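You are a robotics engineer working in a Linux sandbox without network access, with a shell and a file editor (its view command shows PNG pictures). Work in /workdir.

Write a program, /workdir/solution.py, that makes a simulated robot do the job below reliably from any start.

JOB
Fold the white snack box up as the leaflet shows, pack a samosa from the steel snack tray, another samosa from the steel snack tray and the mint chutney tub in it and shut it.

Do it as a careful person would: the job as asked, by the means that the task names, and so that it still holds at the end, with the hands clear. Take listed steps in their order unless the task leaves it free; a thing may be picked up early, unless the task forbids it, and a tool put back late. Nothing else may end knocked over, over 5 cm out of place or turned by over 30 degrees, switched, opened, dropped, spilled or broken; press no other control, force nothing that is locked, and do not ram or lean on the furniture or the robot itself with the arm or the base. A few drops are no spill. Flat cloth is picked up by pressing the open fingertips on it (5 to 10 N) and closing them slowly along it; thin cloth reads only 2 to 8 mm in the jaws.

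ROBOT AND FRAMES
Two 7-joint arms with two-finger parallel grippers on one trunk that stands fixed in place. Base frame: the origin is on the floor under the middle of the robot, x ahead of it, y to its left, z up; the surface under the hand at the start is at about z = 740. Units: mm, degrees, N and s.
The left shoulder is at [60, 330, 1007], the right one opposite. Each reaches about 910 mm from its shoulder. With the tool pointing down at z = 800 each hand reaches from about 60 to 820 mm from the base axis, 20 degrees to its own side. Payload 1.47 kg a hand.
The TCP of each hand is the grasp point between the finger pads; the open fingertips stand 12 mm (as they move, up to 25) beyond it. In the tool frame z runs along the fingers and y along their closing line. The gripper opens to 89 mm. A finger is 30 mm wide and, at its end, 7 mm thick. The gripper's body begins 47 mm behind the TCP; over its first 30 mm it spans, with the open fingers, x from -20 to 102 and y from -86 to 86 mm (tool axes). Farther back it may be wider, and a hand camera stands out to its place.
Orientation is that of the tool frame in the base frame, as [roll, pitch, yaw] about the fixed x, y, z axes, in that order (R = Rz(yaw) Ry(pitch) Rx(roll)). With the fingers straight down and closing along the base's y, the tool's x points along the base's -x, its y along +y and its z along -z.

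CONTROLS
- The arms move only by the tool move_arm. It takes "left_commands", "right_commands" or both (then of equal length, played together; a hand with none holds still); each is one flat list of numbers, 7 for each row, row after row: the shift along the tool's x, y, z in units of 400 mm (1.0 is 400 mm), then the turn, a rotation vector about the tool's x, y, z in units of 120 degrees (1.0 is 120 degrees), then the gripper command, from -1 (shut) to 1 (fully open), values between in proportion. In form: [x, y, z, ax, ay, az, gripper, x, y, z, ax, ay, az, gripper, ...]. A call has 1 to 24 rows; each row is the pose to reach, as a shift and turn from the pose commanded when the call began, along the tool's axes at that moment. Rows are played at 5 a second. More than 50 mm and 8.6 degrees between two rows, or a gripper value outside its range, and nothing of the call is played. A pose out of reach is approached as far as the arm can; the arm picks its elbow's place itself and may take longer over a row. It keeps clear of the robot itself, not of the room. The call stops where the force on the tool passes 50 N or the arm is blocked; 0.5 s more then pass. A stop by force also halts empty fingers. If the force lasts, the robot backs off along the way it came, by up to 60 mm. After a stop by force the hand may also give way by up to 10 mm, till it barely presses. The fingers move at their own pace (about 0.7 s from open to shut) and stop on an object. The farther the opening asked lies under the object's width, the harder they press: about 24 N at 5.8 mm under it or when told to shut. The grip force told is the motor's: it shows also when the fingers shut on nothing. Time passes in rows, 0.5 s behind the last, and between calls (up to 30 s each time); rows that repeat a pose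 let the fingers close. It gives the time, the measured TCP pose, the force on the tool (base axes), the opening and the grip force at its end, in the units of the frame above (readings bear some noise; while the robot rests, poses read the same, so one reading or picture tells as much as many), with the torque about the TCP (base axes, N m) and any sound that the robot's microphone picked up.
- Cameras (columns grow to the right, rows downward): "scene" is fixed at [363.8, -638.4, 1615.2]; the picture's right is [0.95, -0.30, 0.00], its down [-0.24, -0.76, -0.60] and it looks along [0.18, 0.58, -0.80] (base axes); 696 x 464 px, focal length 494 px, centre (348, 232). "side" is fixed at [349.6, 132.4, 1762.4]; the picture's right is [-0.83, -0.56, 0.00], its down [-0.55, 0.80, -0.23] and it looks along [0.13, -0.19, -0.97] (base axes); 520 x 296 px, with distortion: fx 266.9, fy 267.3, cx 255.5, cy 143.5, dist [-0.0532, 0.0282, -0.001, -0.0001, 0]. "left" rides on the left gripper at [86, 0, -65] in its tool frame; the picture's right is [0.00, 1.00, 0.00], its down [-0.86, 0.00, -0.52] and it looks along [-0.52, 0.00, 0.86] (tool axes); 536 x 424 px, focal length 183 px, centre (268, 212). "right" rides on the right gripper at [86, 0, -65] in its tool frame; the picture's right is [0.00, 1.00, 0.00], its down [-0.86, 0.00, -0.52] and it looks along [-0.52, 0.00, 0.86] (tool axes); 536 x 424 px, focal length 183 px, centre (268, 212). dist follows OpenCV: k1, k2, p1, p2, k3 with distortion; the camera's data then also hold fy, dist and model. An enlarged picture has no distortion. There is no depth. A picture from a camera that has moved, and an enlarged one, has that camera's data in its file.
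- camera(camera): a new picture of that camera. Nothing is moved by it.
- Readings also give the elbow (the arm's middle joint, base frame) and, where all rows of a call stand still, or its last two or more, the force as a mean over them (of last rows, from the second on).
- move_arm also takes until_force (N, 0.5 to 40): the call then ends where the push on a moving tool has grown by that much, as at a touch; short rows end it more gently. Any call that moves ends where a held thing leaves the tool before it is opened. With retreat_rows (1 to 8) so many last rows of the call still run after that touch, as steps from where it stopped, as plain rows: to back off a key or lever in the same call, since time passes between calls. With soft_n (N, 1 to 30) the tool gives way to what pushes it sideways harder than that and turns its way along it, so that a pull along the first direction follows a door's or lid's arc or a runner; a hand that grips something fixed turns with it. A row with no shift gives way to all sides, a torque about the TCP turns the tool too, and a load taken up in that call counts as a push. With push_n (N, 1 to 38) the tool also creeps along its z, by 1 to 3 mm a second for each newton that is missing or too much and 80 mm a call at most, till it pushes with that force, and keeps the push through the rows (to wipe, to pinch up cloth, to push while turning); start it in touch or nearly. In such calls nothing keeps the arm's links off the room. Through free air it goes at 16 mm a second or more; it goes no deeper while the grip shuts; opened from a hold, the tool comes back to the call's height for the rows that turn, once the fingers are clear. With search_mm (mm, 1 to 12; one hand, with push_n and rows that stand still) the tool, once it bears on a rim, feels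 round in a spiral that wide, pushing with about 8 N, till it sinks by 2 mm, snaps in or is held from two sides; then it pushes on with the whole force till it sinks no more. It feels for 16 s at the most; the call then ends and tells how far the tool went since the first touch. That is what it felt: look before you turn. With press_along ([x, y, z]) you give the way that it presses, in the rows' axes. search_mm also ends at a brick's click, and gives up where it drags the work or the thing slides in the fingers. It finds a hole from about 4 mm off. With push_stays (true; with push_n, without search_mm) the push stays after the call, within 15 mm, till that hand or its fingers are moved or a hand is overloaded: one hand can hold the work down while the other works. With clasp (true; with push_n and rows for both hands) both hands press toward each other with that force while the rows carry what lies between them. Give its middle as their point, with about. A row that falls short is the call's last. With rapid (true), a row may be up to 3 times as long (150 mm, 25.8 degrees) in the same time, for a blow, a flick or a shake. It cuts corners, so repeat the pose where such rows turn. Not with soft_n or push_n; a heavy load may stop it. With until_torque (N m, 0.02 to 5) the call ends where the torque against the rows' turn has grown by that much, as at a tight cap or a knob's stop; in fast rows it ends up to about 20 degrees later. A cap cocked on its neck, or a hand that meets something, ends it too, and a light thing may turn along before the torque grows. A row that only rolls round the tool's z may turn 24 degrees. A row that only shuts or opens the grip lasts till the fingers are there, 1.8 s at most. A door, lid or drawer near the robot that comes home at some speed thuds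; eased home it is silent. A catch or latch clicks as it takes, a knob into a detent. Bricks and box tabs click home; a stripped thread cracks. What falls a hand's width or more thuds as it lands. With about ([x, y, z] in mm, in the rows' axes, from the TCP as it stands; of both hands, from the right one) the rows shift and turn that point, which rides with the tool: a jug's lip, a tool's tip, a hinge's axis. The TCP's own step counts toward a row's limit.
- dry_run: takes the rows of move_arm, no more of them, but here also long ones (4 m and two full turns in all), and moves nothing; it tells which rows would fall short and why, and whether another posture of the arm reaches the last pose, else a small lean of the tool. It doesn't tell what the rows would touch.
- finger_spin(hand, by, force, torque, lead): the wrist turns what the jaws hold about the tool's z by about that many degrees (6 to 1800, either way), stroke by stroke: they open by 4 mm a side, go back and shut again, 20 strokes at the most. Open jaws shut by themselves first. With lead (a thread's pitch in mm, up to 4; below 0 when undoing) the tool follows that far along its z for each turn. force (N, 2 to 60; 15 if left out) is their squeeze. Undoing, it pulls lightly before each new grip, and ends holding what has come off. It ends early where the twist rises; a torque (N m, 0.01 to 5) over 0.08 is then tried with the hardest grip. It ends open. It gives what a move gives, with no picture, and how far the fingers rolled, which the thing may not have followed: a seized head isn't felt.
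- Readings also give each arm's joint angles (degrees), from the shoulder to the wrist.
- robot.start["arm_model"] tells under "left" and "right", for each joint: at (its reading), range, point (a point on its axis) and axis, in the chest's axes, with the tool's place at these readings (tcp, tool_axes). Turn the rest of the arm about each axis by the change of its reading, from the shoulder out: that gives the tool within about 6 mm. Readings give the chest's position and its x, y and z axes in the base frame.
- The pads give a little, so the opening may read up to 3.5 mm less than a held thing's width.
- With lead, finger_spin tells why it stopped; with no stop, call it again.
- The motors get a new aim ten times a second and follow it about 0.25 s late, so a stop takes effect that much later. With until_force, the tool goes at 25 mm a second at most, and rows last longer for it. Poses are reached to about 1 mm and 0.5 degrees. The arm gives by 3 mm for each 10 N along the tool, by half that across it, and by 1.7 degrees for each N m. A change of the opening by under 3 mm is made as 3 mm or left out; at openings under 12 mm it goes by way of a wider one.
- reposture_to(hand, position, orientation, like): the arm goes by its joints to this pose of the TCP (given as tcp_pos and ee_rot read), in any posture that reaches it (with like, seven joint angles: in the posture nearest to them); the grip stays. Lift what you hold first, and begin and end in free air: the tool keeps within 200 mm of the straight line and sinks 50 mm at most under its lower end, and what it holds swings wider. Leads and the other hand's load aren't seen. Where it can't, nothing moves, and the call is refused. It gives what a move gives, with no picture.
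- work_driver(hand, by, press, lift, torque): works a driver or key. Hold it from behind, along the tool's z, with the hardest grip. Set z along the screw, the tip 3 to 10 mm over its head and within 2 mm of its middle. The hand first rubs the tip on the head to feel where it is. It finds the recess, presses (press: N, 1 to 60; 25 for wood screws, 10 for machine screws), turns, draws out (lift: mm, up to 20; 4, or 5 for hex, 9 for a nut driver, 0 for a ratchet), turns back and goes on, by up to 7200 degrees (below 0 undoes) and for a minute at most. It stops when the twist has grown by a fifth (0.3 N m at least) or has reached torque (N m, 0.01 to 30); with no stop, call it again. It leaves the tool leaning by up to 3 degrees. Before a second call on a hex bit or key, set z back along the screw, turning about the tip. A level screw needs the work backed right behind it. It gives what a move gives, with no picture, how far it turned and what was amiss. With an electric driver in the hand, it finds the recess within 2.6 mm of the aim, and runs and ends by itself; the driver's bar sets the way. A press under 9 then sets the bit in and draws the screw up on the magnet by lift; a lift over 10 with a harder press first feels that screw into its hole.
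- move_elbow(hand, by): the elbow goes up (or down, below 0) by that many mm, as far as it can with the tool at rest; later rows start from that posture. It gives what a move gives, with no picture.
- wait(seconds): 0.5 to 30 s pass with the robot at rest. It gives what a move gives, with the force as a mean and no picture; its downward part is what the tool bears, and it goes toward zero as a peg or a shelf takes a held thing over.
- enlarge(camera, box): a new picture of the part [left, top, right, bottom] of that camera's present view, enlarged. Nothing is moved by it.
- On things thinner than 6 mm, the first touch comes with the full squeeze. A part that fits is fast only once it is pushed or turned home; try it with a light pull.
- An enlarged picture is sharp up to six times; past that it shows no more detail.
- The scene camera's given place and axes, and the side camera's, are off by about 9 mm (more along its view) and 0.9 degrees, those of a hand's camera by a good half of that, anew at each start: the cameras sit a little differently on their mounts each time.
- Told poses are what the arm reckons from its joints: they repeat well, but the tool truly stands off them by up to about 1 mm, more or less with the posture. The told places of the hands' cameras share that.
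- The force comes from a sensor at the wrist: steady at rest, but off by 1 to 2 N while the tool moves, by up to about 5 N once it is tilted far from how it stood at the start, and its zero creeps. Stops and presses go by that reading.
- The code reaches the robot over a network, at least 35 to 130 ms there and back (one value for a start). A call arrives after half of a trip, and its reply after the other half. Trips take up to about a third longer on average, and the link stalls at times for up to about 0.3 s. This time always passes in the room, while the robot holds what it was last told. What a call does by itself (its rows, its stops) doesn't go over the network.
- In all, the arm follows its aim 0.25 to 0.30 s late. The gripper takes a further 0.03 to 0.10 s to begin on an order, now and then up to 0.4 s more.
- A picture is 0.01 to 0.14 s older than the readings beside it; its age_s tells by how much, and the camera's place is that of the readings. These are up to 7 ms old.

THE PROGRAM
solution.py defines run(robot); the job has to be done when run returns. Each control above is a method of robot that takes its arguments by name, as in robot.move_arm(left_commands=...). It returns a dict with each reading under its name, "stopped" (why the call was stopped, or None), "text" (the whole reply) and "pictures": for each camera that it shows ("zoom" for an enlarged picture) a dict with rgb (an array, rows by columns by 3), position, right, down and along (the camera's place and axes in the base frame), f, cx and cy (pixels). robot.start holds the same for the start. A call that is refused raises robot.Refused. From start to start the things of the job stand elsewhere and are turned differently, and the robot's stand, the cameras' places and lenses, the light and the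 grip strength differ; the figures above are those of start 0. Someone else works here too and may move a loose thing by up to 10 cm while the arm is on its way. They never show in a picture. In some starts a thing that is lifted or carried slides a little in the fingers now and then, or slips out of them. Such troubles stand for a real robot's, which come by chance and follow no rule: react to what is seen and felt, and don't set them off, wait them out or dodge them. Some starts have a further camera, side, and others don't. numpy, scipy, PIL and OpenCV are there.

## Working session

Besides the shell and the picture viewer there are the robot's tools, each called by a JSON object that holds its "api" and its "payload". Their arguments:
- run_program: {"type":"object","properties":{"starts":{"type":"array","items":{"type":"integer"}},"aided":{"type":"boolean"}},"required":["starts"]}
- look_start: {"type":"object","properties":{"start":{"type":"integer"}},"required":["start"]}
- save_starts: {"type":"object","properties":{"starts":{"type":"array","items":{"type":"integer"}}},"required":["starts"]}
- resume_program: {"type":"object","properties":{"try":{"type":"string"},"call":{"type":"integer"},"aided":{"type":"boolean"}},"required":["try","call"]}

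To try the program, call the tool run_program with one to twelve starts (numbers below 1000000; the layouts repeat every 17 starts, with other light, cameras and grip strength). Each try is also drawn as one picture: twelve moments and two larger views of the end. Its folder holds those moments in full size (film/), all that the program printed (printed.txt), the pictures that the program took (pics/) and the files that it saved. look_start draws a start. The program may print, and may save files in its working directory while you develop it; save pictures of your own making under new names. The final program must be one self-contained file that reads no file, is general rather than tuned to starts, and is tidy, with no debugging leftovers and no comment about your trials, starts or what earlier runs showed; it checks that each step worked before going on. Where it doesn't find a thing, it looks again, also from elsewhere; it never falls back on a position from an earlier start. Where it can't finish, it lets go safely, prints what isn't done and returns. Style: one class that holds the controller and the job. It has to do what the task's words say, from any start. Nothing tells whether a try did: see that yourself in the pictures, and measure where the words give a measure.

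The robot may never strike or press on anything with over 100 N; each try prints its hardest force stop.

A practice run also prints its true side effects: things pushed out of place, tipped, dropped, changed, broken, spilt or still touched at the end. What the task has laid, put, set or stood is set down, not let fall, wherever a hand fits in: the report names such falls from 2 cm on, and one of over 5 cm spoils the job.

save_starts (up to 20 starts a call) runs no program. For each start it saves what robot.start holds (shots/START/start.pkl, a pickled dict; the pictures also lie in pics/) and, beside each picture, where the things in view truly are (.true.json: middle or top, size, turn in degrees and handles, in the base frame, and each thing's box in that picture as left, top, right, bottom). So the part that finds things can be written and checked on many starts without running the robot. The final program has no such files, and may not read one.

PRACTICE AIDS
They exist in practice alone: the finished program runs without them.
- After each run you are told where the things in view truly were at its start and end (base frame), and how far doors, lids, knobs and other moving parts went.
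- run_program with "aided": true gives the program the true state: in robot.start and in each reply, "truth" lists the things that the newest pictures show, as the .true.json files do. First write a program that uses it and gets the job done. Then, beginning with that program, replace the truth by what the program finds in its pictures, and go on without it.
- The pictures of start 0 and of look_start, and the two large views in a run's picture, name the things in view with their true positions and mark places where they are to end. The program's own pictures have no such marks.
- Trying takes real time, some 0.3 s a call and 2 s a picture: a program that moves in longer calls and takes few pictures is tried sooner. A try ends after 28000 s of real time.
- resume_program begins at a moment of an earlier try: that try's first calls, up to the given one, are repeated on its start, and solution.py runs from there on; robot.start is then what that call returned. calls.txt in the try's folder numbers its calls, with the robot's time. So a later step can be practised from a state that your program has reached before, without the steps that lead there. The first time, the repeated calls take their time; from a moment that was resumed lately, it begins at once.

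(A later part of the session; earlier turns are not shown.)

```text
truly, at the end (base frame, mm): white snack box middle [440.0, 46.0, 741.0], turned -177.0 degrees; samosa middle [400.0, 13.0, 752.0], turned -116.0 degrees; white snack box inside top [440.0, 45.0, 742.0], turned -177.0 degrees; samosa middle [482.0, 30.0, 752.0], turned 3.0 degrees; mint chutney tub middle [436.0, 64.0, 754.0], turned 86.0 degrees; white snack box lid flap middle [445.0, -57.0, 937.0], turned to 84.9 degrees (shut 90.0, open 0.0); white snack box right lid wing middle [354.0, -59.0, 863.0], turned to 94.5 degrees (shut 90.0, open 0.0); white snack box lid middle [446.0, -76.0, 858.0], turned to 40.1 degrees (shut 90.0, open 0.0); white snack box left lid wing middle [536.0, -50.0, 863.0], turned to 94.3 degrees (shut 90.0, open 0.0); white snack box right back ear middle [377.0, -35.0, 769.0], turned to 88.8 degrees (shut 90.0, open 0.0); white snack box back wall middle [445.0, -53.0, 761.0], turned to 46.7 degrees (shut 90.0, open 0.0); white snack box right side middle [344.0, 41.0, 769.0], turned to 89.7 degrees (shut 90.0, open 0.0); white snack box wall top middle [436.0, 123.0, 797.0], turned to 89.8 degrees (shut 90.0, open 0.0); white snack box left back ear middle [510.0, -28.0, 769.0], turned to 88.8 degrees (shut 90.0, open 0.0); white snack box inner wall middle [436.0, 120.0, 769.0], turned to 89.4 degrees (shut 90.0, open 0.0); white snack box right front ear middle [369.0, 120.0, 769.0], turned to 89.6 degrees (shut 90.0, open 0.0)
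truly, parts that move: white snack box left side turns from 90 (shut) to 0 (open) degrees: 0 at the start, 0 to 163.1 on the way, 90.3 at the end; white snack box left front ear turns from 90 (shut) to 0 (open) degrees: -0 at the start, -77.3 to 153 on the way, 89.6 at the end; white snack box left back ear turns from 90 (shut) to 0 (open) degrees: 0 at the start, -76 to 153.9 on the way, 88.8 at the end; white snack box front wall turns from 90 (shut) to 0 (open) degrees: 0 at the start, -0.2 to 90.5 on the way, 89.5 at the end; white snack box back wall turns from 90 (shut) to 0 (open) degrees: 0.1 at the start, -0.2 to 90.4 on the way, 46.7 at the end; white snack box wall top turns from 90 (shut) to 0 (open) degrees: -0.1 at the start, -0.1 to 91.2 on the way, 89.8 at the end; white snack box inner wall turns from 90 (shut) to 0 (open) degrees: -0.1 at the start, -0.1 to 138.6 on the way, 89.4 at the end; white snack box right side turns from 90 (shut) to 0 (open) degrees: -0 at the start, -0 to 156.8 on the way, 89.7 at the end
lid: the lid has caught on something; trying again
lid: stopped in row 6 (right hand): the force on the tool passed its limit at 50 N (the readings are from after the stop); the commanded pose is now the measured one; trying again
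Stopped: the box was lost from sight. Not done: lid.
END 851.7 || front:90 top:90 inn:89 back:47 lid:40 flap:85 NS:90 NW:94 NBE:89 NFE:90 FS:90 FW:94 FBE:89 FFE:90 @440,46,183

start 39: the program ran to its end; ended at 689 s after 291 calls; force stops 0; side effects: none; picture: runs/073_start39/film.png
truly, at the start (base frame, mm): white snack box middle [509.0, -240.0, 741.0], turned -20.0 degrees; samosa middle [543.0, 192.0, 754.0], turned -46.0 degrees; white snack box inside top [509.0, -238.0, 742.0], turned -20.0 degrees; samosa middle [461.0, 208.0, 754.0], turned -96.0 degrees; mint chutney tub middle [627.0, 165.0, 756.0], turned -104.0 degrees; white snack box left side middle [392.0, -197.0, 741.0], turned to 0.0 degrees (shut 90.0, open 0.0); white snack box left back ear middle [429.0, -97.0, 741.0], turned to 0.0 degrees (shut 90.0, open 0.0); white snack box back wall middle [545.0, -138.0, 741.0], turned to -0.0 degrees (shut 90.0, open 0.0); white snack box left front ear middle [356.0, -297.0, 741.0], turned to -0.0 degrees (shut 90.0, open 0.0); white snack box front wall middle [472.0, -341.0, 741.0], turned to -0.0 degrees (shut 90.0, open 0.0); steel snack tray middle [540.0, 187.0, 746.0], turned -104.0 degrees; white snack box wall top middle [461.0, -369.0, 741.0], turned to 0.0 degrees (shut 90.0, open 0.0); white snack box left lid wing middle [475.0, 2.0, 741.0], turned to 0.0 degrees (shut 90.0, open 0.0); white snack box lid middle [581.0, -41.0, 741.0], turned to 0.0 degrees (shut 90.0, open 0.0); white snack box inner wall middle [451.0, -397.0, 741.0], turned to 0.0 degrees (shut 90.0, open 0.0); white snack box right side middle [625.0, -282.0, 741.0], turned to -0.0 degrees (shut 90.0, open 0.0)
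truly, at the end (base frame, mm): white snack box middle [514.0, -104.0, 741.0], turned -168.0 degrees; samosa middle [543.0, 192.0, 754.0], turned -46.0 degrees; white snack box inside top [515.0, -105.0, 742.0], turned -168.0 degrees; samosa middle [461.0, 208.0, 754.0], turned -96.0 degrees; mint chutney tub middle [627.0, 165.0, 756.0], turned -104.0 degrees; white snack box lid flap middle [580.0, -409.0, 741.0], turned to 0.0 degrees (shut 90.0, open 0.0); white snack box left side middle [605.0, -85.0, 769.0], turned to 97.1 degrees (shut 90.0, open 0.0); white snack box right side middle [420.0, -124.0, 769.0], turned to 89.0 degrees (shut 90.0, open 0.0); white snack box front wall middle [492.0, 1.0, 741.0], turned to -0.0 degrees (shut 90.0, open 0.0); white snack box left front ear middle [604.0, 16.0, 771.0], turned to -42.8 degrees (shut 90.0, open 0.0); white snack box right front ear middle [387.0, -25.0, 769.0], turned to -24.1 degrees (shut 90.0, open 0.0); white snack box wall top middle [485.0, 31.0, 741.0], turned to 0.5 degrees (shut 90.0, open 0.0); white snack box inner wall middle [479.0, 60.0, 741.0], turned to -0.0 degrees (shut 90.0, open 0.0); white snack box lid middle [559.0, -311.0, 741.0], turned to -0.0 degrees (shut 90.0, open 0.0); white snack box left back ear middle [645.0, -177.0, 771.0], turned to -43.5 degrees (shut 90.0, open 0.0); white snack box back wall middle [537.0, -209.0, 741.0], turned to 0.0 degrees (shut 90.0, open 0.0)
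truly, parts that move: white snack box left side turns from 90 (shut) to 0 (open) degrees: 0 at the start, 0 to 162.7 on the way, 97.1 at the end; white snack box left back ear turns from 90 (shut) to 0 (open) degrees: 0 at the start, -76.6 to 0.2 on the way, -43.5 at the end; white snack box back wall turns from 90 (shut) to 0 (open) degrees: -0 at the start, -0 to 0.1 on the way, 0 at the end; white snack box left front ear turns from 90 (shut) to 0 (open) degrees: -0 at the start, -76.1 to 0.2 on the way, -42.8 at the end; white snack box front wall turns from 90 (shut) to 0 (open) degrees: -0 at the start, -0.1 to 0.1 on the way, -0 at the end; white snack box wall top turns from 90 (shut) to 0 (open) degrees: 0 at the start, 0 to 0.8 on the way, 0.5 at the end; white snack box left lid wing turns from 90 (shut) to 0 (open) degrees: 0 at the start, 0 to 0.1 on the way, 0.1 at the end; white snack box lid turns from 90 (shut) to 0 (open) degrees: 0 at the start, -0.1 to 0 on the way, -0 at the end
sides: the far side would not stay at its angle; trying again
sides: the far side would not stay at its angle; trying again
Stopped: the far side would not stay at its angle. Not done: sides, back ears, front ears, front wall, flap, far wing, near wing, back wall, packing, lid.
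END 689.4 || NS:89 NBE:-24 NFE:-24 FS:97 FBE:-44 FFE:-43 @514,-104,552

start 41: the program ran to its end; ended at 780 s after 365 calls; force stops 0; side effects: none; picture: runs/073_start41/film.png
truly, at the start (base frame, mm): white snack box middle [461.0, -237.0, 741.0], turned 173.0 degrees; samosa middle [590.0, 116.0, 754.0], turned -46.0 degrees; white snack box inside top [461.0, -238.0, 742.0], turned 173.0 degrees; samosa middle [507.0, 131.0, 754.0], turned -96.0 degrees; mint chutney tub middle [674.0, 90.0, 756.0], turned -104.0 degrees; white snack box front wall middle [475.0, -130.0, 741.0], turned to -0.0 degrees (shut 90.0, open 0.0); white snack box left side middle [584.0, -253.0, 741.0], turned to 0.0 degrees (shut 90.0, open 0.0); white snack box wall top middle [479.0, -100.0, 741.0], turned to -0.0 degrees (shut 90.0, open 0.0); white snack box left front ear middle [597.0, -147.0, 741.0], turned to -0.0 degrees (shut 90.0, open 0.0); snack box leaflet middle [728.0, -227.0, 873.0], turned -103.0 degrees; white snack box inner wall middle [483.0, -70.0, 741.0], turned to -0.0 degrees (shut 90.0, open 0.0); white snack box back wall middle [447.0, -344.0, 741.0], turned to -0.0 degrees (shut 90.0, open 0.0); white snack box right side middle [338.0, -221.0, 741.0], turned to -0.0 degrees (shut 90.0, open 0.0); white snack box left back ear middle [570.0, -359.0, 741.0], turned to 0.0 degrees (shut 90.0, open 0.0); white snack box right front ear middle [352.0, -115.0, 741.0], turned to -0.0 degrees (shut 90.0, open 0.0); white snack box right back ear middle [324.0, -326.0, 741.0], turned to 0.0 degrees (shut 90.0, open 0.0)
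truly, at the end (base frame, mm): white snack box middle [397.0, -6.0, 741.0], turned -178.0 degrees; samosa middle [350.0, -25.0, 752.0], turned 2.0 degrees; white snack box inside top [397.0, -7.0, 742.0], turned -178.0 degrees; samosa middle [443.0, -23.0, 752.0], turned 1.0 degrees; mint chutney tub middle [395.0, 12.0, 754.0], turned -88.0 degrees; white snack box lid flap middle [400.0, -123.0, 937.0], turned to 85.6 degrees (shut 90.0, open 0.0); white snack box right lid wing middle [309.0, -117.0, 864.0], turned to 94.3 degrees (shut 90.0, open 0.0); white snack box lid middle [401.0, -135.0, 857.0], turned to 35.2 degrees (shut 90.0, open 0.0); white snack box left lid wing middle [490.0, -112.0, 864.0], turned to 95.2 degrees (shut 90.0, open 0.0); white snack box right back ear middle [332.0, -85.0, 769.0], turned to 89.4 degrees (shut 90.0, open 0.0); white snack box right side middle [301.0, -9.0, 769.0], turned to 89.3 degrees (shut 90.0, open 0.0); white snack box wall top middle [395.0, 72.0, 797.0], turned to 89.4 degrees (shut 90.0, open 0.0); white snack box back wall middle [400.0, -105.0, 761.0], turned to 46.3 degrees (shut 90.0, open 0.0); white snack box left back ear middle [466.0, -82.0, 769.0], turned to 89.2 degrees (shut 90.0, open 0.0); white snack box right front ear middle [328.0, 70.0, 769.0], turned to 89.6 degrees (shut 90.0, open 0.0); white snack box inner wall middle [395.0, 69.0, 769.0], turned to 89.8 degrees (shut 90.0, open 0.0)
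truly, parts that move: white snack box front wall turns from 90 (shut) to 0 (open) degrees: -0 at the start, -0.1 to 90.5 on the way, 89.5 at the end; white snack box left side turns from 90 (shut) to 0 (open) degrees: 0 at the start, 0 to 153.8 on the way, 89.2 at the end; white snack box wall top turns from 90 (shut) to 0 (open) degrees: -0 at the start, -0 to 90.7 on the way, 89.4 at the end; white snack box left front ear turns from 90 (shut) to 0 (open) degrees: -0 at the start, -42.9 to 153.3 on the way, 89.6 at the end; white snack box inner wall turns from 90 (shut) to 0 (open) degrees: -0 at the start, -0 to 136.4 on the way, 89.8 at the end; white snack box back wall turns from 90 (shut) to 0 (open) degrees: -0 at the start, -0.2 to 90.4 on the way, 46.3 at the end; white snack box right side turns from 90 (shut) to 0 (open) degrees: -0 at the start, -0 to 156.5 on the way, 89.3 at the end; white snack box left back ear turns from 90 (shut) to 0 (open) degrees: 0 at the start, -42.8 to 153.6 on the way, 89.2 at the end
lid: the lid has caught on something; trying again
lid: the box was lost from sight; trying again
Stopped: the box was lost from sight. Not done: lid.
END 780.4 || front:90 top:89 inn:90 back:46 lid:35 flap:86 NS:89 NW:94 NBE:89 NFE:90 FS:89 FW:95 FBE:89 FFE:90 @397,-6,182

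start 43: the program ran to its end; ended at 651 s after 275 calls; force stops 0; side effects: none; picture: runs/073_start43/film.png
truly, at the start (base frame, mm): white snack box middle [550.0, -69.0, 741.0], turned 152.0 degrees; samosa middle [470.0, 167.0, 756.0], turned -78.0 degrees; white snack box inside top [549.0, -70.0, 742.0], turned 152.0 degrees; samosa middle [553.0, 178.0, 756.0], turned -28.0 degrees; mint chutney tub middle [642.0, 178.0, 757.0], turned -86.0 degrees; white snack box right back ear middle [391.0, -105.0, 741.0], turned to 0.0 degrees (shut 90.0, open 0.0); steel snack tray middle [552.0, 172.0, 747.0], turned -86.0 degrees; white snack box right front ear middle [491.0, 83.0, 741.0], turned to 0.0 degrees (shut 90.0, open 0.0); white snack box right lid wing middle [347.0, -205.0, 741.0], turned to 0.0 degrees (shut 90.0, open 0.0); white snack box right side middle [440.0, -11.0, 741.0], turned to 0.1 degrees (shut 90.0, open 0.0); white snack box back wall middle [499.0, -164.0, 741.0], turned to -0.0 degrees (shut 90.0, open 0.0); white snack box lid middle [450.0, -256.0, 741.0], turned to 0.0 degrees (shut 90.0, open 0.0); white snack box inner wall middle [629.0, 79.0, 741.0], turned to 0.0 degrees (shut 90.0, open 0.0); white snack box wall top middle [615.0, 53.0, 741.0], turned to -0.0 degrees (shut 90.0, open 0.0); white snack box lid flap middle [403.0, -344.0, 741.0], turned to -0.0 degrees (shut 90.0, open 0.0); white snack box front wall middle [601.0, 26.0, 741.0], turned to -0.1 degrees (shut 90.0, open 0.0)
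truly, at the end (base frame, mm): white snack box middle [545.0, -69.0, 741.0], turned 151.0 degrees; samosa middle [485.0, 162.0, 756.0], turned -78.0 degrees; white snack box inside top [544.0, -70.0, 742.0], turned 151.0 degrees; samosa middle [568.0, 172.0, 756.0], turned -28.0 degrees; mint chutney tub middle [656.0, 172.0, 757.0], turned -86.0 degrees; steel snack tray middle [567.0, 166.0, 747.0], turned -86.0 degrees; white snack box left lid wing middle [539.0, -313.0, 741.0], turned to 0.0 degrees (shut 90.0, open 0.0); white snack box right front ear middle [490.0, 85.0, 741.0], turned to 0.0 degrees (shut 90.0, open 0.0); white snack box inner wall middle [628.0, 77.0, 741.0], turned to -0.0 degrees (shut 90.0, open 0.0); white snack box wall top middle [613.0, 51.0, 741.0], turned to -0.0 degrees (shut 90.0, open 0.0); white snack box lid flap middle [392.0, -340.0, 741.0], turned to -0.0 degrees (shut 90.0, open 0.0); white snack box front wall middle [598.0, 25.0, 741.0], turned to 0.0 degrees (shut 90.0, open 0.0); white snack box lid middle [441.0, -253.0, 741.0], turned to -0.0 degrees (shut 90.0, open 0.0); white snack box left back ear middle [600.0, -222.0, 741.0], turned to 0.1 degrees (shut 90.0, open 0.0); white snack box right side middle [437.0, -8.0, 741.0], turned to 0.1 degrees (shut 90.0, open 0.0); white snack box back wall middle [492.0, -163.0, 741.0], turned to 0.0 degrees (shut 90.0, open 0.0)
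truly, parts that move: white snack box right back ear turns from 90 (shut) to 0 (open) degrees: 0 at the start, 0 to 0 on the way, 0 at the end; white snack box right front ear turns from 90 (shut) to 0 (open) degrees: 0 at the start, 0 to 0.1 on the way, 0 at the end; white snack box right lid wing turns from 90 (shut) to 0 (open) degrees: 0 at the start, 0 to 0 on the way, 0 at the end; white snack box right side turns from 90 (shut) to 0 (open) degrees: 0.1 at the start, 0.1 to 0.1 on the way, 0.1 at the end; white snack box back wall turns from 90 (shut) to 0 (open) degrees: -0 at the start, -0 to -0 on the way, 0 at the end; white snack box lid turns from 90 (shut) to 0 (open) degrees: 0 at the start, 0 to 0 on the way, -0 at the end; white snack box inner wall turns from 90 (shut) to 0 (open) degrees: 0 at the start, 0 to 0 on the way, -0 at the end; white snack box wall top turns from 90 (shut) to 0 (open) degrees: -0 at the start, -0.1 to -0 on the way, -0 at the end
sides: the box would not slide to where there is room; trying again
sides: the box would not slide to where there is room; trying again
Stopped: the tray's rim was not felt. Not done: sides, back ears, front ears, front wall, flap, far wing, near wing, back wall, packing, lid.
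END 650.8 ||  @545,-69,151

start 44: the program ran to its end; ended at 1090 s after 475 calls; force stops 0; side effects: none; picture: runs/073_start44/film.png
truly, at the start (base frame, mm): white snack box middle [452.0, -56.0, 741.0], turned 152.0 degrees; samosa middle [493.0, 303.0, 754.0], turned -126.0 degrees; white snack box inside top [451.0, -57.0, 742.0], turned 152.0 degrees; samosa middle [556.0, 248.0, 754.0], turned -76.0 degrees; mint chutney tub middle [616.0, 183.0, 756.0], turned -134.0 degrees; white snack box back wall middle [400.0, -151.0, 741.0], turned to -0.0 degrees (shut 90.0, open 0.0); white snack box left side middle [561.0, -115.0, 741.0], turned to -0.0 degrees (shut 90.0, open 0.0); white snack box left back ear middle [510.0, -209.0, 741.0], turned to 0.0 degrees (shut 90.0, open 0.0); white snack box right side middle [343.0, 3.0, 741.0], turned to -0.0 degrees (shut 90.0, open 0.0); white snack box front wall middle [503.0, 39.0, 741.0], turned to -0.0 degrees (shut 90.0, open 0.0); white snack box right back ear middle [292.0, -91.0, 741.0], turned to 0.0 degrees (shut 90.0, open 0.0); white snack box lid middle [351.0, -242.0, 741.0], turned to 0.0 degrees (shut 90.0, open 0.0); white snack box left front ear middle [611.0, -21.0, 741.0], turned to -0.0 degrees (shut 90.0, open 0.0); white snack box wall top middle [518.0, 66.0, 741.0], turned to 0.0 degrees (shut 90.0, open 0.0); white snack box left lid wing middle [450.0, -300.0, 741.0], turned to 0.0 degrees (shut 90.0, open 0.0); white snack box right front ear middle [394.0, 97.0, 741.0], turned to -0.0 degrees (shut 90.0, open 0.0)
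truly, at the end (base frame, mm): white snack box middle [446.0, -64.0, 741.0], turned 178.0 degrees; samosa middle [404.0, -86.0, 752.0], turned -122.0 degrees; white snack box inside top [445.0, -65.0, 742.0], turned 178.0 degrees; samosa middle [494.0, -89.0, 752.0], turned -122.0 degrees; mint chutney tub middle [447.0, -39.0, 754.0], turned -121.0 degrees; white snack box wall top middle [448.0, 14.0, 797.0], turned to 86.5 degrees (shut 90.0, open 0.0); white snack box front wall middle [449.0, 16.0, 769.0], turned to 89.5 degrees (shut 90.0, open 0.0); white snack box inner wall middle [448.0, 11.0, 770.0], turned to 92.7 degrees (shut 90.0, open 0.0); white snack box lid flap middle [448.0, 8.0, 767.0], turned to 85.8 degrees (shut 90.0, open 0.0); white snack box left front ear middle [514.0, 11.0, 768.0], turned to 89.6 degrees (shut 90.0, open 0.0); white snack box right front ear middle [382.0, 16.0, 769.0], turned to 89.6 degrees (shut 90.0, open 0.0); white snack box lid middle [445.0, -69.0, 794.0], turned to 94.2 degrees (shut 90.0, open 0.0); white snack box left lid wing middle [536.0, -69.0, 772.0], turned to 94.8 degrees (shut 90.0, open 0.0); white snack box right lid wing middle [355.0, -63.0, 772.0], turned to 94.6 degrees (shut 90.0, open 0.0); white snack box left side middle [541.0, -67.0, 769.0], turned to 91.3 degrees (shut 90.0, open 0.0); white snack box right side middle [350.0, -60.0, 769.0], turned to 89.9 degrees (shut 90.0, open 0.0)
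truly, parts that move: white snack box back wall turns from 90 (shut) to 0 (open) degrees: -0 at the start, -0.2 to 90.4 on the way, 88 at the end; white snack box left side turns from 90 (shut) to 0 (open) degrees: -0 at the start, -0 to 163.2 on the way, 91.3 at the end; white snack box left back ear turns from 90 (shut) to 0 (open) degrees: 0 at the start, -76.2 to 153.7 on the way, 89.6 at the end; white snack box right side turns from 90 (shut) to 0 (open) degrees: -0 at the start, -0 to 157.4 on the way, 89.9 at the end; white snack box front wall turns from 90 (shut) to 0 (open) degrees: -0 at the start, -0.1 to 90.5 on the way, 89.5 at the end; white snack box right back ear turns from 90 (shut) to 0 (open) degrees: 0 at the start, -58.1 to 154.7 on the way, 89.5 at the end; white snack box lid turns from 90 (shut) to 0 (open) degrees: 0 at the start, -1.4 to 94.2 on the way, 94.2 at the end; white snack box left front ear turns from 90 (shut) to 0 (open) degrees: -0 at the start, -77.7 to 153.7 on the way, 89.6 at the end
sides: the far side would not stay at its angle; trying again
sides: the far side would not stay at its angle; trying again
The box is folded, packed and shut.
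END 1090.3 || front:90 top:86 inn:93 back:88 lid:94 flap:86 NS:90 NW:95 NBE:90 NFE:90 FS:91 FW:95 FBE:90 FFE:90 @446,-64,178

start 45: the program ran to its end; ended at 1209 s after 585 calls; force stops 0; side effects: none; picture: runs/073_start45/film.png
truly, at the start (base frame, mm): white snack box middle [422.0, -239.0, 741.0], turned -151.0 degrees; samosa middle [312.0, 58.0, 754.0], turned -81.0 degrees; white snack box inside top [423.0, -240.0, 742.0], turned -151.0 degrees; samosa middle [396.0, 64.0, 754.0], turned -31.0 degrees; mint chutney tub middle [484.0, 59.0, 756.0], turned -89.0 degrees; white snack box back wall middle [474.0, -333.0, 741.0], turned to -0.0 degrees (shut 90.0, open 0.0); steel snack tray middle [394.0, 58.0, 746.0], turned -89.0 degrees; white snack box right back ear middle [365.0, -392.0, 741.0], turned to 0.0 degrees (shut 90.0, open 0.0); white snack box lid middle [524.0, -425.0, 741.0], turned to 0.0 degrees (shut 90.0, open 0.0); white snack box right lid wing middle [425.0, -483.0, 741.0], turned to 0.0 degrees (shut 90.0, open 0.0); white snack box right side middle [313.0, -298.0, 741.0], turned to -0.0 degrees (shut 90.0, open 0.0); white snack box left back ear middle [582.0, -273.0, 741.0], turned to 0.0 degrees (shut 90.0, open 0.0); white snack box left lid wing middle [626.0, -373.0, 741.0], turned to 0.0 degrees (shut 90.0, open 0.0); white snack box left side middle [531.0, -179.0, 741.0], turned to 0.0 degrees (shut 90.0, open 0.0); white snack box inner wall middle [341.0, -91.0, 741.0], turned to -0.0 degrees (shut 90.0, open 0.0); white snack box lid flap middle [572.0, -512.0, 741.0], turned to -0.0 degrees (shut 90.0, open 0.0)
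truly, at the end (base frame, mm): white snack box middle [489.0, -35.0, 741.0], turned -177.0 degrees; samosa middle [442.0, -51.0, 752.0], turned 3.0 degrees; white snack box inside top [489.0, -36.0, 742.0], turned -177.0 degrees; samosa middle [533.0, -50.0, 752.0], turned 2.0 degrees; mint chutney tub middle [487.0, -13.0, 754.0], turned -12.0 degrees; white snack box lid flap middle [494.0, -131.0, 937.0], turned to 85.4 degrees (shut 90.0, open 0.0); white snack box right lid wing middle [403.0, -137.0, 863.0], turned to 93.8 degrees (shut 90.0, open 0.0); white snack box lid middle [495.0, -154.0, 859.0], turned to 41.1 degrees (shut 90.0, open 0.0); white snack box left lid wing middle [584.0, -127.0, 863.0], turned to 95.1 degrees (shut 90.0, open 0.0); white snack box wall top middle [484.0, 42.0, 797.0], turned to 86.9 degrees (shut 90.0, open 0.0); white snack box right side middle [393.0, -41.0, 769.0], turned to 90.2 degrees (shut 90.0, open 0.0); white snack box inner wall middle [485.0, 39.0, 770.0], turned to 92.3 degrees (shut 90.0, open 0.0); white snack box front wall middle [484.0, 44.0, 769.0], turned to 89.5 degrees (shut 90.0, open 0.0); white snack box right front ear middle [418.0, 38.0, 769.0], turned to 89.6 degrees (shut 90.0, open 0.0); white snack box right back ear middle [426.0, -116.0, 769.0], turned to 89.4 degrees (shut 90.0, open 0.0); white snack box left front ear middle [551.0, 46.0, 769.0], turned to 89.6 degrees (shut 90.0, open 0.0)
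truly, parts that move: white snack box back wall turns from 90 (shut) to 0 (open) degrees: -0 at the start, -0.6 to 90.4 on the way, 47.9 at the end; white snack box right back ear turns from 90 (shut) to 0 (open) degrees: 0 at the start, -54.4 to 153.7 on the way, 89.4 at the end; white snack box lid turns from 90 (shut) to 0 (open) degrees: 0 at the start, -1.6 to 77.2 on the way, 41.1 at the end; white snack box right lid wing turns from 90 (shut) to 0 (open) degrees: 0 at the start, 0 to 161.4 on the way, 93.8 at the end; white snack box right side turns from 90 (shut) to 0 (open) degrees: -0 at the start, -0 to 156.4 on the way, 90.2 at the end; white snack box left back ear turns from 90 (shut) to 0 (open) degrees: 0 at the start, -75.6 to 153.4 on the way, 88.4 at the end; white snack box left lid wing turns from 90 (shut) to 0 (open) degrees: 0 at the start, 0 to 163.8 on the way, 95.1 at the end; white snack box left side turns from 90 (shut) to 0 (open) degrees: 0 at the start, 0 to 163.1 on the way, 89.3 at the end
sides: the far side would not stay at its angle; trying again
sides: the far side would not stay at its angle; trying again
packing: no chutney tub was found; trying again
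lid: the lid has caught on something; trying again
lid: the lid has caught on something; trying again
Stopped: the box was lost from sight. Not done: lid.
END 1209.4 || front:90 top:87 inn:92 back:48 lid:41 flap:85 NS:90 NW:94 NBE:89 NFE:90 FS:89 FW:95 FBE:88 FFE:90 @489,-35,183

start 47: the program ran to its end; ended at 880 s after 398 calls; force stops 0; side effects: none; picture: runs/073_start47/film.png
truly, at the start (base frame, mm): white snack box middle [415.0, -154.0, 741.0], turned 164.0 degrees; samosa middle [432.0, 256.0, 754.0], turned -129.0 degrees; white snack box inside top [415.0, -155.0, 742.0], turned 164.0 degrees; samosa middle [492.0, 198.0, 754.0], turned -79.0 degrees; mint chutney tub middle [548.0, 129.0, 756.0], turned -137.0 degrees; steel snack tray middle [487.0, 195.0, 746.0], turned -137.0 degrees; white snack box back wall middle [384.0, -257.0, 741.0], turned to -0.0 degrees (shut 90.0, open 0.0); white snack box left side middle [534.0, -189.0, 741.0], turned to 0.0 degrees (shut 90.0, open 0.0); white snack box inner wall middle [462.0, 7.0, 741.0], turned to -0.0 degrees (shut 90.0, open 0.0); white snack box front wall middle [445.0, -50.0, 741.0], turned to -0.0 degrees (shut 90.0, open 0.0); white snack box left back ear middle [503.0, -291.0, 741.0], turned to 0.0 degrees (shut 90.0, open 0.0); white snack box right side middle [296.0, -119.0, 741.0], turned to -0.0 degrees (shut 90.0, open 0.0); white snack box wall top middle [454.0, -21.0, 741.0], turned to -0.0 degrees (shut 90.0, open 0.0); white snack box left front ear middle [564.0, -87.0, 741.0], turned to -0.0 degrees (shut 90.0, open 0.0); white snack box right back ear middle [266.0, -221.0, 741.0], turned to 0.0 degrees (shut 90.0, open 0.0); white snack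 box right front ear middle [326.0, -17.0, 741.0], turned to -0.0 degrees (shut 90.0, open 0.0)
truly, at the end (base frame, mm): white snack box middle [450.0, 4.0, 741.0], turned 175.0 degrees; samosa middle [407.0, -21.0, 752.0], turned -125.0 degrees; white snack box inside top [450.0, 3.0, 742.0], turned 175.0 degrees; samosa middle [498.0, -29.0, 752.0], turned -125.0 degrees; mint chutney tub middle [450.0, 23.0, 754.0], turned -113.0 degrees; white snack box lid flap middle [441.0, -96.0, 937.0], turned to 86.2 degrees (shut 90.0, open 0.0); white snack box right lid wing middle [351.0, -87.0, 863.0], turned to 95.2 degrees (shut 90.0, open 0.0); white snack box lid middle [440.0, -116.0, 859.0], turned to 39.6 degrees (shut 90.0, open 0.0); white snack box left lid wing middle [532.0, -102.0, 863.0], turned to 95.0 degrees (shut 90.0, open 0.0); white snack box right back ear middle [377.0, -67.0, 769.0], turned to 89.6 degrees (shut 90.0, open 0.0); white snack box right side middle [354.0, 12.0, 769.0], turned to 89.1 degrees (shut 90.0, open 0.0); white snack box back wall middle [442.0, -94.0, 762.0], turned to 47.8 degrees (shut 90.0, open 0.0); white snack box wall top middle [457.0, 81.0, 797.0], turned to 87.4 degrees (shut 90.0, open 0.0); white snack box left back ear middle [510.0, -79.0, 769.0], turned to 88.8 degrees (shut 90.0, open 0.0); white snack box right front ear middle [390.0, 87.0, 769.0], turned to 89.6 degrees (shut 90.0, open 0.0); white snack box inner wall middle [457.0, 78.0, 770.0], turned to 91.9 degrees (shut 90.0, open 0.0)
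truly, parts that move: white snack box back wall turns from 90 (shut) to 0 (open) degrees: -0 at the start, -0.2 to 90.4 on the way, 47.8 at the end; white snack box left side turns from 90 (shut) to 0 (open) degrees: 0 at the start, 0 to 161.6 on the way, 90.5 at the end; white snack box inner wall turns from 90 (shut) to 0 (open) degrees: -0 at the start, -0 to 135.1 on the way, 91.9 at the end; white snack box front wall turns from 90 (shut) to 0 (open) degrees: -0 at the start, -0.1 to 90.5 on the way, 89.5 at the end; white snack box left back ear turns from 90 (shut) to 0 (open) degrees: 0 at the start, -73 to 154.1 on the way, 88.8 at the end; white snack box right side turns from 90 (shut) to 0 (open) degrees: -0 at the start, -0 to 154.7 on the way, 89.1 at the end; white snack box wall top turns from 90 (shut) to 0 (open) degrees: -0 at the start, -0 to 88.8 on the way, 87.4 at the end; white snack box left front ear turns from 90 (shut) to 0 (open) degrees: -0 at the start, -72.5 to 156.7 on the way, 89.6 at the end
lid: the lid has caught on something; trying again
lid: the box was lost from sight; trying again
Stopped: the box was lost from sight. Not done: lid.
END 879.7 || front:90 top:87 inn:92 back:48 lid:40 flap:86 NS:89 NW:95 NBE:90 NFE:90 FS:90 FW:95 FBE:89 FFE:90 @450,4,175
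```

```bash
cd /workdir/runs; for s in 34 35 44; do echo "--- $s"; cat 073_start$s/log.txt; done | cut -c1-170
```

```text
--- 34
== sides call 17 t 26 ||  @499,-129,202
  #21 39s  [ 0.  -0.  -0.3]
  move by [-32. -32. -24.] [ 12.  20.   7.  20.   6.   6.   6.  92.  21. 101.]
  #34 69s  [ 0.2  0.7 -0.3]
  move by [-16.  16.   4.] [ 7. 49. 12. 48.  8.  8.  8. 49. 38. 56.]
  #45 95s  [-0.6  0.4 -0.4]
  #50 108s  [ 0.2  0.1 -0.3] NS:0(+0) NBE:0(-0) NFE:0(+1)
  #64 147s  [ 0.7 -0.4 -0.4] NS:91(-0) NBE:-32(-1) NFE:-32(+9)
  #66 150s  [ 0.5 -0.5 -0.4] NFE:-32(+10) FS:0(+0) FBE:0(+0) FFE:0(+1)
  #89 203s  [ 0.3 -0.1  0.1] NFE:-32(+9) FS:87(-0) FBE:-14(-0) FFE:-14(+2)
  #95 222s  [ 0.  -0.2  0.1] NFE:-32(+9) FS:94(+0) FBE:-36(-0) FFE:-36(+1)
  #101 236s  [ 0.1 -0.3  0.1] NFE:-32(+8) FS:89(-1) FBE:-36(-2) FFE:-36(+9)
== back ears call 101 t 236 || NS:91 NBE:-32 NFE:-32 FS:89 FBE:-36 FFE:-36 @461,-156,191
  #103 239s  [ 0.2 -0.2  0. ] NFE:-32(+8) FBE:-36(-2) FFE:-36(+6)
  #111 259s  [-0.3 -0.2  0.2] NFE:-32(+10) FBE:89(+1)
  #113 261s  [-0.4  0.1  0.2] NBE:-32(-1) NFE:-32(+10)
  #121 281s  [0.1 0.3 0.1] NBE:89(+0) NFE:-32(+8)
== front ears call 121 t 281 || NS:91 NBE:89 NFE:-32 FS:91 FBE:89 FFE:-36 @461,-156,191
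  #126 288s  [-0.1  0.9  0.3] NFE:-32(+9)
  #131 298s  [-0.2  0.3  0.3] NFE:-32(+10) FFE:-36(-2)
  #139 319s  [-0.1  0.5  0.3] NFE:-32(+11) FFE:90(+3)
  #141 321s  [-0.1  0.5  0.3] NFE:-32(+0)
  #149 340s  [0.  0.2 0.3] NFE:89(+1)
== front wall call 149 t 340 || NS:90 NBE:89 NFE:89 FS:90 FBE:88 FFE:90 @458,-153,191
  #151 343s  [-0.   0.3  0.3]
  #167 384s  [ 0.7 -2.4  0.3] front:42(-1) inn:40(+5)
== flap call 192 t 433 || front:90 top:94 inn:85 NS:90 NBE:89 NFE:90 FS:90 FBE:88 FFE:90 @459,-155,191
  #197 442s  [ 0.9 -0.5  0.1] top:94(-5) inn:85(+6)
  #202 453s  [1.1 1.  0.2] top:94(-5) inn:85(+6) flap:0(-1)
  #224 500s  [1.4 1.2 0.1] top:94(-5) inn:86(+6) flap:85(-2)
== far wing call 224 t 500 || front:90 top:94 inn:86 flap:85 NS:90 NBE:89 NFE:90 FS:90 FBE:88 FFE:90 @458,-157,191
  #226 502s  [0.2 1.2 0.2] top:94(-5) inn:86(+6) FW:0(-1)
  #240 540s  [0.4 1.1 0.2] top:94(-5) inn:86(+5) FW:95(+1)
== near wing call 240 t 540 || front:90 top:94 inn:86 flap:85 NS:90 NBE:89 NFE:90 FS:90 FW:95 FBE:88 FFE:90 @459,-157,191
  #242 542s  [0.5 1.2 0.1] top:94(-5) inn:86(+5) NW:0(-1)
  #256 578s  [ 0.3  1.4 -0.5] top:94(-4) inn:86(+5) NW:96(+0)
== back wall call 256 t 578 || front:90 top:94 inn:86 flap:85 NS:90 NW:96 NBE:89 NFE:90 FS:90 FW:95 FBE:88 FFE:90 @459,-157,192
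  #261 585s  [ 0.9 -1.5 -0.5] top:94(-5) inn:86(+5)
  #266 594s  [ 0.6  1.5 -0.5] front:90(+4) top:94(-5) inn:86(+5)
  #285 641s  [ 0.9 -1.5 -0.3] top:93(-5) inn:86(+5) back:32(-1)
== packing call 285 t 641 || front:90 top:93 inn:86 back:32 flap:85 NS:90 NW:95 NBE:89 NFE:90 FS:90 FW:95 FBE:89 FFE:90 @456,-152,192
  #288 645s  [ 0.4 -0.4 -0.2] top:93(-5) inn:86(+5)
  #291 652s  [-0.8 -1.  -0.3] top:93(-6) inn:86(+5)
  #304 676s  [ 3.1 -0.1  0.1] top:93(-8) inn:86(+4) back:32(+7) NW:95(+11)
  #308 687s  [-1.  -0.7 -0.3] top:93(-6) inn:86(+5) back:32(-4)
  #319 708s  [-1.2  2.1 -0.4] front:90(+4) top:93(-8) inn:86(+4) back:32(-6)
  #323 718s  [-1.5 -0.8 -0.2] top:93(-7) inn:86(+5) back:32(-4)
  #354 765s  [ 0.5  0.5 -0.4] top:93(-12) inn:86(+4)
  #358 775s  [-1.5 -1.  -0.2] top:93(-7) inn:86(+5) back:31(-4)
== lid call 358 t 775 || front:90 top:93 inn:86 back:31 flap:85 NS:90 NW:95 NBE:89 NFE:90 FS:90 FW:95 FBE:89 FFE:90 @457,-151,192
  #361 783s  [-0.5 -0.4  0. ] top:93(-7) inn:86(+5) NW:95(-4)
lid: the lid has caught on something; trying again
  #380 826s  [0.4 0.8 0.1] front:90(+7) top:93(-7) inn:86(+4) back:48(-6) lid:42(-42) NW:95(-10)
  #402 885s FAILED [  32.4 -157.2    0.1] front:90(+7) top:93(-7) inn:86(+4) back:48(+41) lid:42(+49) NW:95(-10)
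  #404 889s FAILED [  32.4 -157.2    0.1] front:90(+7) top:93(-7) inn:86(+4) back:48(+41) lid:42(+49) NW:95(-10)
lid: the box was lost from sight; trying again
  #411 898s FAILED [  31.4 -157.2    0.1] front:90(+7) top:93(-7) inn:86(+4) back:46(+43) lid:41(+50) NW:95(-10)
  #413 902s FAILED [  31.4 -157.2    0.1] front:90(+7) top:93(-7) inn:86(+4) back:46(+43) lid:41(+50) NW:95(-10)
Stopped: the box was lost from sight. Not done: lid.
END 908.0 || front:90 top:93 inn:86 back:46 lid:41 flap:86 NS:90 NW:95 NBE:89 NFE:90 FS:90 FW:94 FBE:88 FFE:90 @424,14,192
--- 35
== sides call 17 t 25 ||  @440,-240,180
  #21 38s  [-0.8  0.9 -0.3]
  move by [0. 0. 8.] [ 17.  17.   2.  -9. -50. -50. -50.  39. -17.  46.]
  #32 62s  [-0.5  1.9  0.2]
  move by [0. 0. 4.] [ 16.  19.   2. -11. -52. -52. -52.  34. -17.  40.]
  #43 87s  [-0.7  1.9  0.1]
  #48 98s  [1.8 1.  0. ] NS:0(+1) NBE:0(-0) NFE:0(+2)
  #62 136s  [ 0.7  1.1 -0.1] NS:91(-0) NBE:-30(-0) NFE:-30(+3)
  #64 139s  [ 0.5  1.  -0.1] NFE:-30(+4) FS:0(+0) FBE:0(-0) FFE:0(+0)
  #86 190s  [1.6 0.8 0.3] NFE:-30(+5) FS:87(-1) FBE:-13(+0) FFE:-13(-1)
  #92 209s  [ 1.4  0.7 -0.6] NFE:-30(+5) FS:95(+1) FBE:-39(-0) FFE:-39(+4)
  #98 222s  [ 1.5  0.8 -0.7] NFE:-30(+5) FS:88(-2) FBE:-39(-2) FFE:-39(+10)
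  #104 242s  [ 1.4  1.1 -0.6] FS:97(-1) FBE:-43(+1) FFE:-43(+8)
  #110 255s  [ 1.9  0.6 -0.7] FS:88(-2) FBE:-43(-2) FFE:-43(+9)
  #116 275s  [ 1.5  1.1 -0.7] FS:98(-1) FBE:-43(+0) FFE:-44(+5)
sides: the far side would not stay at its angle; trying again
  #125 287s  [-0.4  1.9 -0.4]
  #130 298s  [ 1.7  1.1 -0.6] NS:90(-0) NBE:-30(-1) NFE:-30(+2)
  #132 301s  [ 1.8  1.3 -0.6] FS:98(-1) FBE:-43(+1) FFE:-44(+6)
  #138 315s  [ 1.7  0.6 -0.6] FS:89(-2) FBE:-43(-2) FFE:-44(+9)
  #144 334s  [ 0.8  0.6 -0.7] FS:98(+0) FBE:-43(-0) FFE:-44(+4)
  #150 347s  [ 1.3  0.6 -0.7] FS:88(-2) FBE:-43(-1) FFE:-44(+9)
  #156 366s  [1.1 0.6 0.3] FS:98(-2) FBE:-43(+0) FFE:-44(+9)
  #162 380s  [1.2 0.5 0.3] FS:87(-2) FBE:-43(-2) FFE:-44(+9)
  #168 399s  [1.2 0.4 0.3] FS:98(+0) FBE:-43(-0) FFE:-44(+5)
sides: the far side would not stay at its angle; trying again
  #177 411s  [-0.2  1.4 -0.5] FBE:-43(+7)
  #182 423s  [1.1 1.4 0.3] NS:90(-0) NBE:-29(-0) NFE:-30(+8)
  #184 426s  [1.1 1.3 0.3] NFE:-30(+8) FS:98(-1) FBE:-43(+1) FFE:-44(+6)
  #190 439s  [1.  1.  0.3] NFE:-30(+7) FS:88(-2) FBE:-43(-1) FFE:-44(+9)
  #196 458s  [1.4 1.  0.2] FS:98(+0) FBE:-43(-0) FFE:-44(+5)
  #202 471s  [1.4 0.6 0.2] FS:87(-2) FBE:-43(-2) FFE:-44(+9)
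  #208 490s  [1.3 0.5 0.2] FS:98(-1) FBE:-43(+0) FFE:-44(+8)
  #214 503s  [1.7 0.6 0.2] FS:88(-2) FBE:-43(-1) FFE:-44(+9)
  #220 522s  [1.8 0.8 0.2] FS:98(-1) FBE:-43(+0) FFE:-44(+7)
Stopped: the far side would not stay at its angle. Not done: sides, back ears, front ears, front wall, flap, far wing, near wing, back wall, packing, lid.
The hands could not be taken clear: row 1 steps farther than a row can; nothing moved.
END 528.9 || NS:90 NBE:-29 NFE:-29 FS:98 FBE:-43 FFE:-44 @441,-243,188
--- 44
== sides call 17 t 27 ||  @452,-56,152
  #21 39s  [-0.8  0.9 -0.4]
  move by [  8. -16.  24.] [ 21.  21.  16.  21.  84.  52.  20. 116.  90. 116.]
  #31 66s  [-1.   1.7  0.5]
  move by [0. 0. 8.] [ 33.  33.  18.  33.  77.  51.  20. 104.  97. 116.]
  #42 92s  [-0.7  0.6  0.2]
  #47 104s  [-0.2  0.4  0.3] NS:0(+0) NBE:0(-0) NFE:0(+1)
  #61 144s  [-0.2 -0.1  0.1] NS:91(+0) NBE:-29(-1) NFE:-29(+5)
  #63 147s  [-0.2 -0.3  0.1] NFE:-29(+5) FS:0(+0) FBE:0(-0) FFE:0(+1)
  #85 200s  [-0.2 -0.4  0.5] NFE:-29(+5) FS:88(-2) FBE:-17(-0) FFE:-17(-1)
  #91 221s  [-0.1 -0.   0.5] FS:95(-1) FBE:-39(-1) FFE:-39(+2)
  #97 235s  [-0.3 -0.4  0.4] FS:89(-2) FBE:-39(-1) FFE:-39(+17)
  #103 256s  [-0.3 -0.2  0.5] FS:97(-1) FBE:-43(+0) FFE:-42(+1)
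  #109 270s  [0.1 0.6 0.5] FS:89(-2) FBE:-43(-1) FFE:-42(+20)
  #115 290s  [0.1 0.6 0.4] FS:98(-1) FBE:-43(+0) FFE:-44(+1)
sides: the far side would not stay at its angle; trying again
  #124 303s  [-1.1  1.1  0.6]
  #129 315s  [-0.2  0.8  0.6] NS:90(+0) NBE:-29(-1) NFE:-29(+5)
  #131 318s  [-0.1  0.9  0.6] NFE:-29(+4) FS:98(-1) FBE:-43(+1) FFE:-44(+1)
  #137 333s  [-0.   0.3  0.6] NFE:-29(+5) FS:89(-2) FBE:-43(-2) FFE:-44(+11)
  #143 352s  [0.  0.7 0.6] FS:98(-1) FBE:-43(+0) FFE:-44(+1)
  #149 367s  [0.1 0.4 0.5] NFE:-29(+4) FS:88(-2) FBE:-43(-2) FFE:-44(+4)
  #155 387s  [-0.   0.6  0.6] FS:98(-1) FBE:-43(+0) FFE:-44(+1)
  #161 401s  [0.1 0.2 0.5] FS:89(-2) FBE:-43(-2) FFE:-44(+5)
  #167 421s  [0.2 0.7 0.6] FS:98(-1) FBE:-43(+0) FFE:-44(+1)
sides: the far side would not stay at its angle; trying again
  #176 434s  [-0.9  1.1 -0.3]
  #181 446s  [ 0.2  0.  -0.4] NS:90(+0) NBE:-29(-1) NFE:-29(+3)
  #183 449s  [ 0.3  0.1 -0.3] FS:98(-1) FBE:-43(+1) FFE:-44(+1)
  #189 463s  [ 0.2 -0.5 -0.4] FS:89(-2) FBE:-43(-1) FFE:-44(+8)
  #195 483s  [ 0.3 -0.3  0.6] FS:98(-2) FBE:-43(-1) FFE:-44(+1)
  #201 497s  [ 0.6 -0.2  0.6] FS:89(-2) FBE:-43(-1) FFE:-44(+16)
== back ears call 201 t 497 || NS:90 NBE:-29 NFE:-29 FS:89 FBE:-43 FFE:-44 @449,-74,176
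  #203 500s  [ 0.5 -0.5  0.6] FBE:-43(-2) FFE:-44(+5)
  #211 521s  [0.2 0.8 0.7] FBE:90(-1)
  #213 524s  [0.1 1.2 0.7] NBE:-29(-1)
  #221 543s  [-0.7  1.6  0.6] NBE:90(-0)
== front ears call 221 t 543 || NS:90 NBE:90 NFE:-29 FS:90 FBE:90 FFE:-44 @450,-75,176
  #226 550s  [-0.3  1.3 -0.2]
  #231 560s  [-0.5  1.4 -0.3] FFE:-44(-1)
  #239 580s  [-0.4  1.5 -0.1] FFE:89(+1)
  #241 582s  [-0.5  1.5 -0.1] NFE:-29(+0)
  #249 602s  [-0.2  1.4 -0.2] NFE:89(+2)
== front wall call 249 t 602 || NS:90 NBE:90 NFE:89 FS:91 FBE:89 FFE:89 @448,-73,177
  #251 604s  [-0.2  1.4 -0.2]
  #267 647s  [-1.  -1.9 -0.2] front:41(-1) inn:44(+4)
== flap call 291 t 696 || front:90 top:87 inn:92 NS:90 NBE:89 NFE:90 FS:91 FBE:89 FFE:90 @449,-74,177
  #296 705s  [-2.1  0.5 -0.1]
  #301 715s  [-0.9  0.3  0.1] flap:0(-1)
  #315 749s  [-0.4  0.7 -0. ] flap:84(-2)
== far wing call 315 t 749 || front:90 top:87 inn:92 flap:84 NS:90 NBE:89 NFE:90 FS:91 FBE:89 FFE:90 @449,-76,177
  #317 752s  [-0.3  0.4  0. ] FW:0(-1)
  #332 789s  [-0.8  0.7 -0. ] FW:95(+0)
== near wing call 332 t 789 || front:90 top:87 inn:92 flap:84 NS:90 NBE:89 NFE:90 FS:91 FW:95 FBE:89 FFE:90 @449,-76,177
  #334 792s  [-0.6  0.6  0. ] NW:0(+0)
  #354 839s  [-0.8  1.4  0.6] NW:95(+0)
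== back wall call 354 t 839 || front:90 top:87 inn:92 flap:84 NS:90 NW:95 NBE:89 NFE:90 FS:91 FW:95 FBE:89 FFE:90 @449,-77,177
  #359 846s  [-0.6  1.   0.5]
  #364 856s  [-0.   1.5  0.3]
  #383 905s  [-0.9 -0.1  0.4] back:32(-1)
== packing call 383 t 905 || front:90 top:87 inn:93 back:32 flap:84 NS:90 NW:95 NBE:89 NFE:90 FS:91 FW:95 FBE:90 FFE:90 @446,-73,177
  #386 909s  [-0.6  1.4  0.5]
  #389 916s  [-1.5  1.5  0.4] top:87(-7)
  #400 935s  [-1.3  0.6  0.4] top:87(-5) NS:90(+4)
  #404 945s  [-1.9  1.2  0.4] top:87(-7)
  #415 965s  [-2.3  3.4  0.3] front:90(+4) top:87(-7) back:32(-18)
  #419 976s  [-1.   1.1  0.3] top:87(-8)
  #442 1010s  [-0.4  0.7  0.3] top:87(-8) NBE:89(-4)
  #446 1019s  [-0.2  1.5 -0.5] top:87(-8)
== lid call 446 t 1019 || front:90 top:87 inn:93 back:32 flap:84 NS:90 NW:95 NBE:89 NFE:90 FS:91 FW:95 FBE:89 FFE:90 @447,-69,178
  #449 1027s  [-0.4  0.5 -0.1] top:87(-7)
  #471 1085s  [-0.2  0.8 -0. ] top:86(-8)
The box is folded, packed and shut.
END 1090.3 || front:90 top:86 inn:93 back:88 lid:94 flap:86 NS:90 NW:95 NBE:90 NFE:90 FS:91 FW:95 FBE:90 FFE:90 @446,-64,178
```

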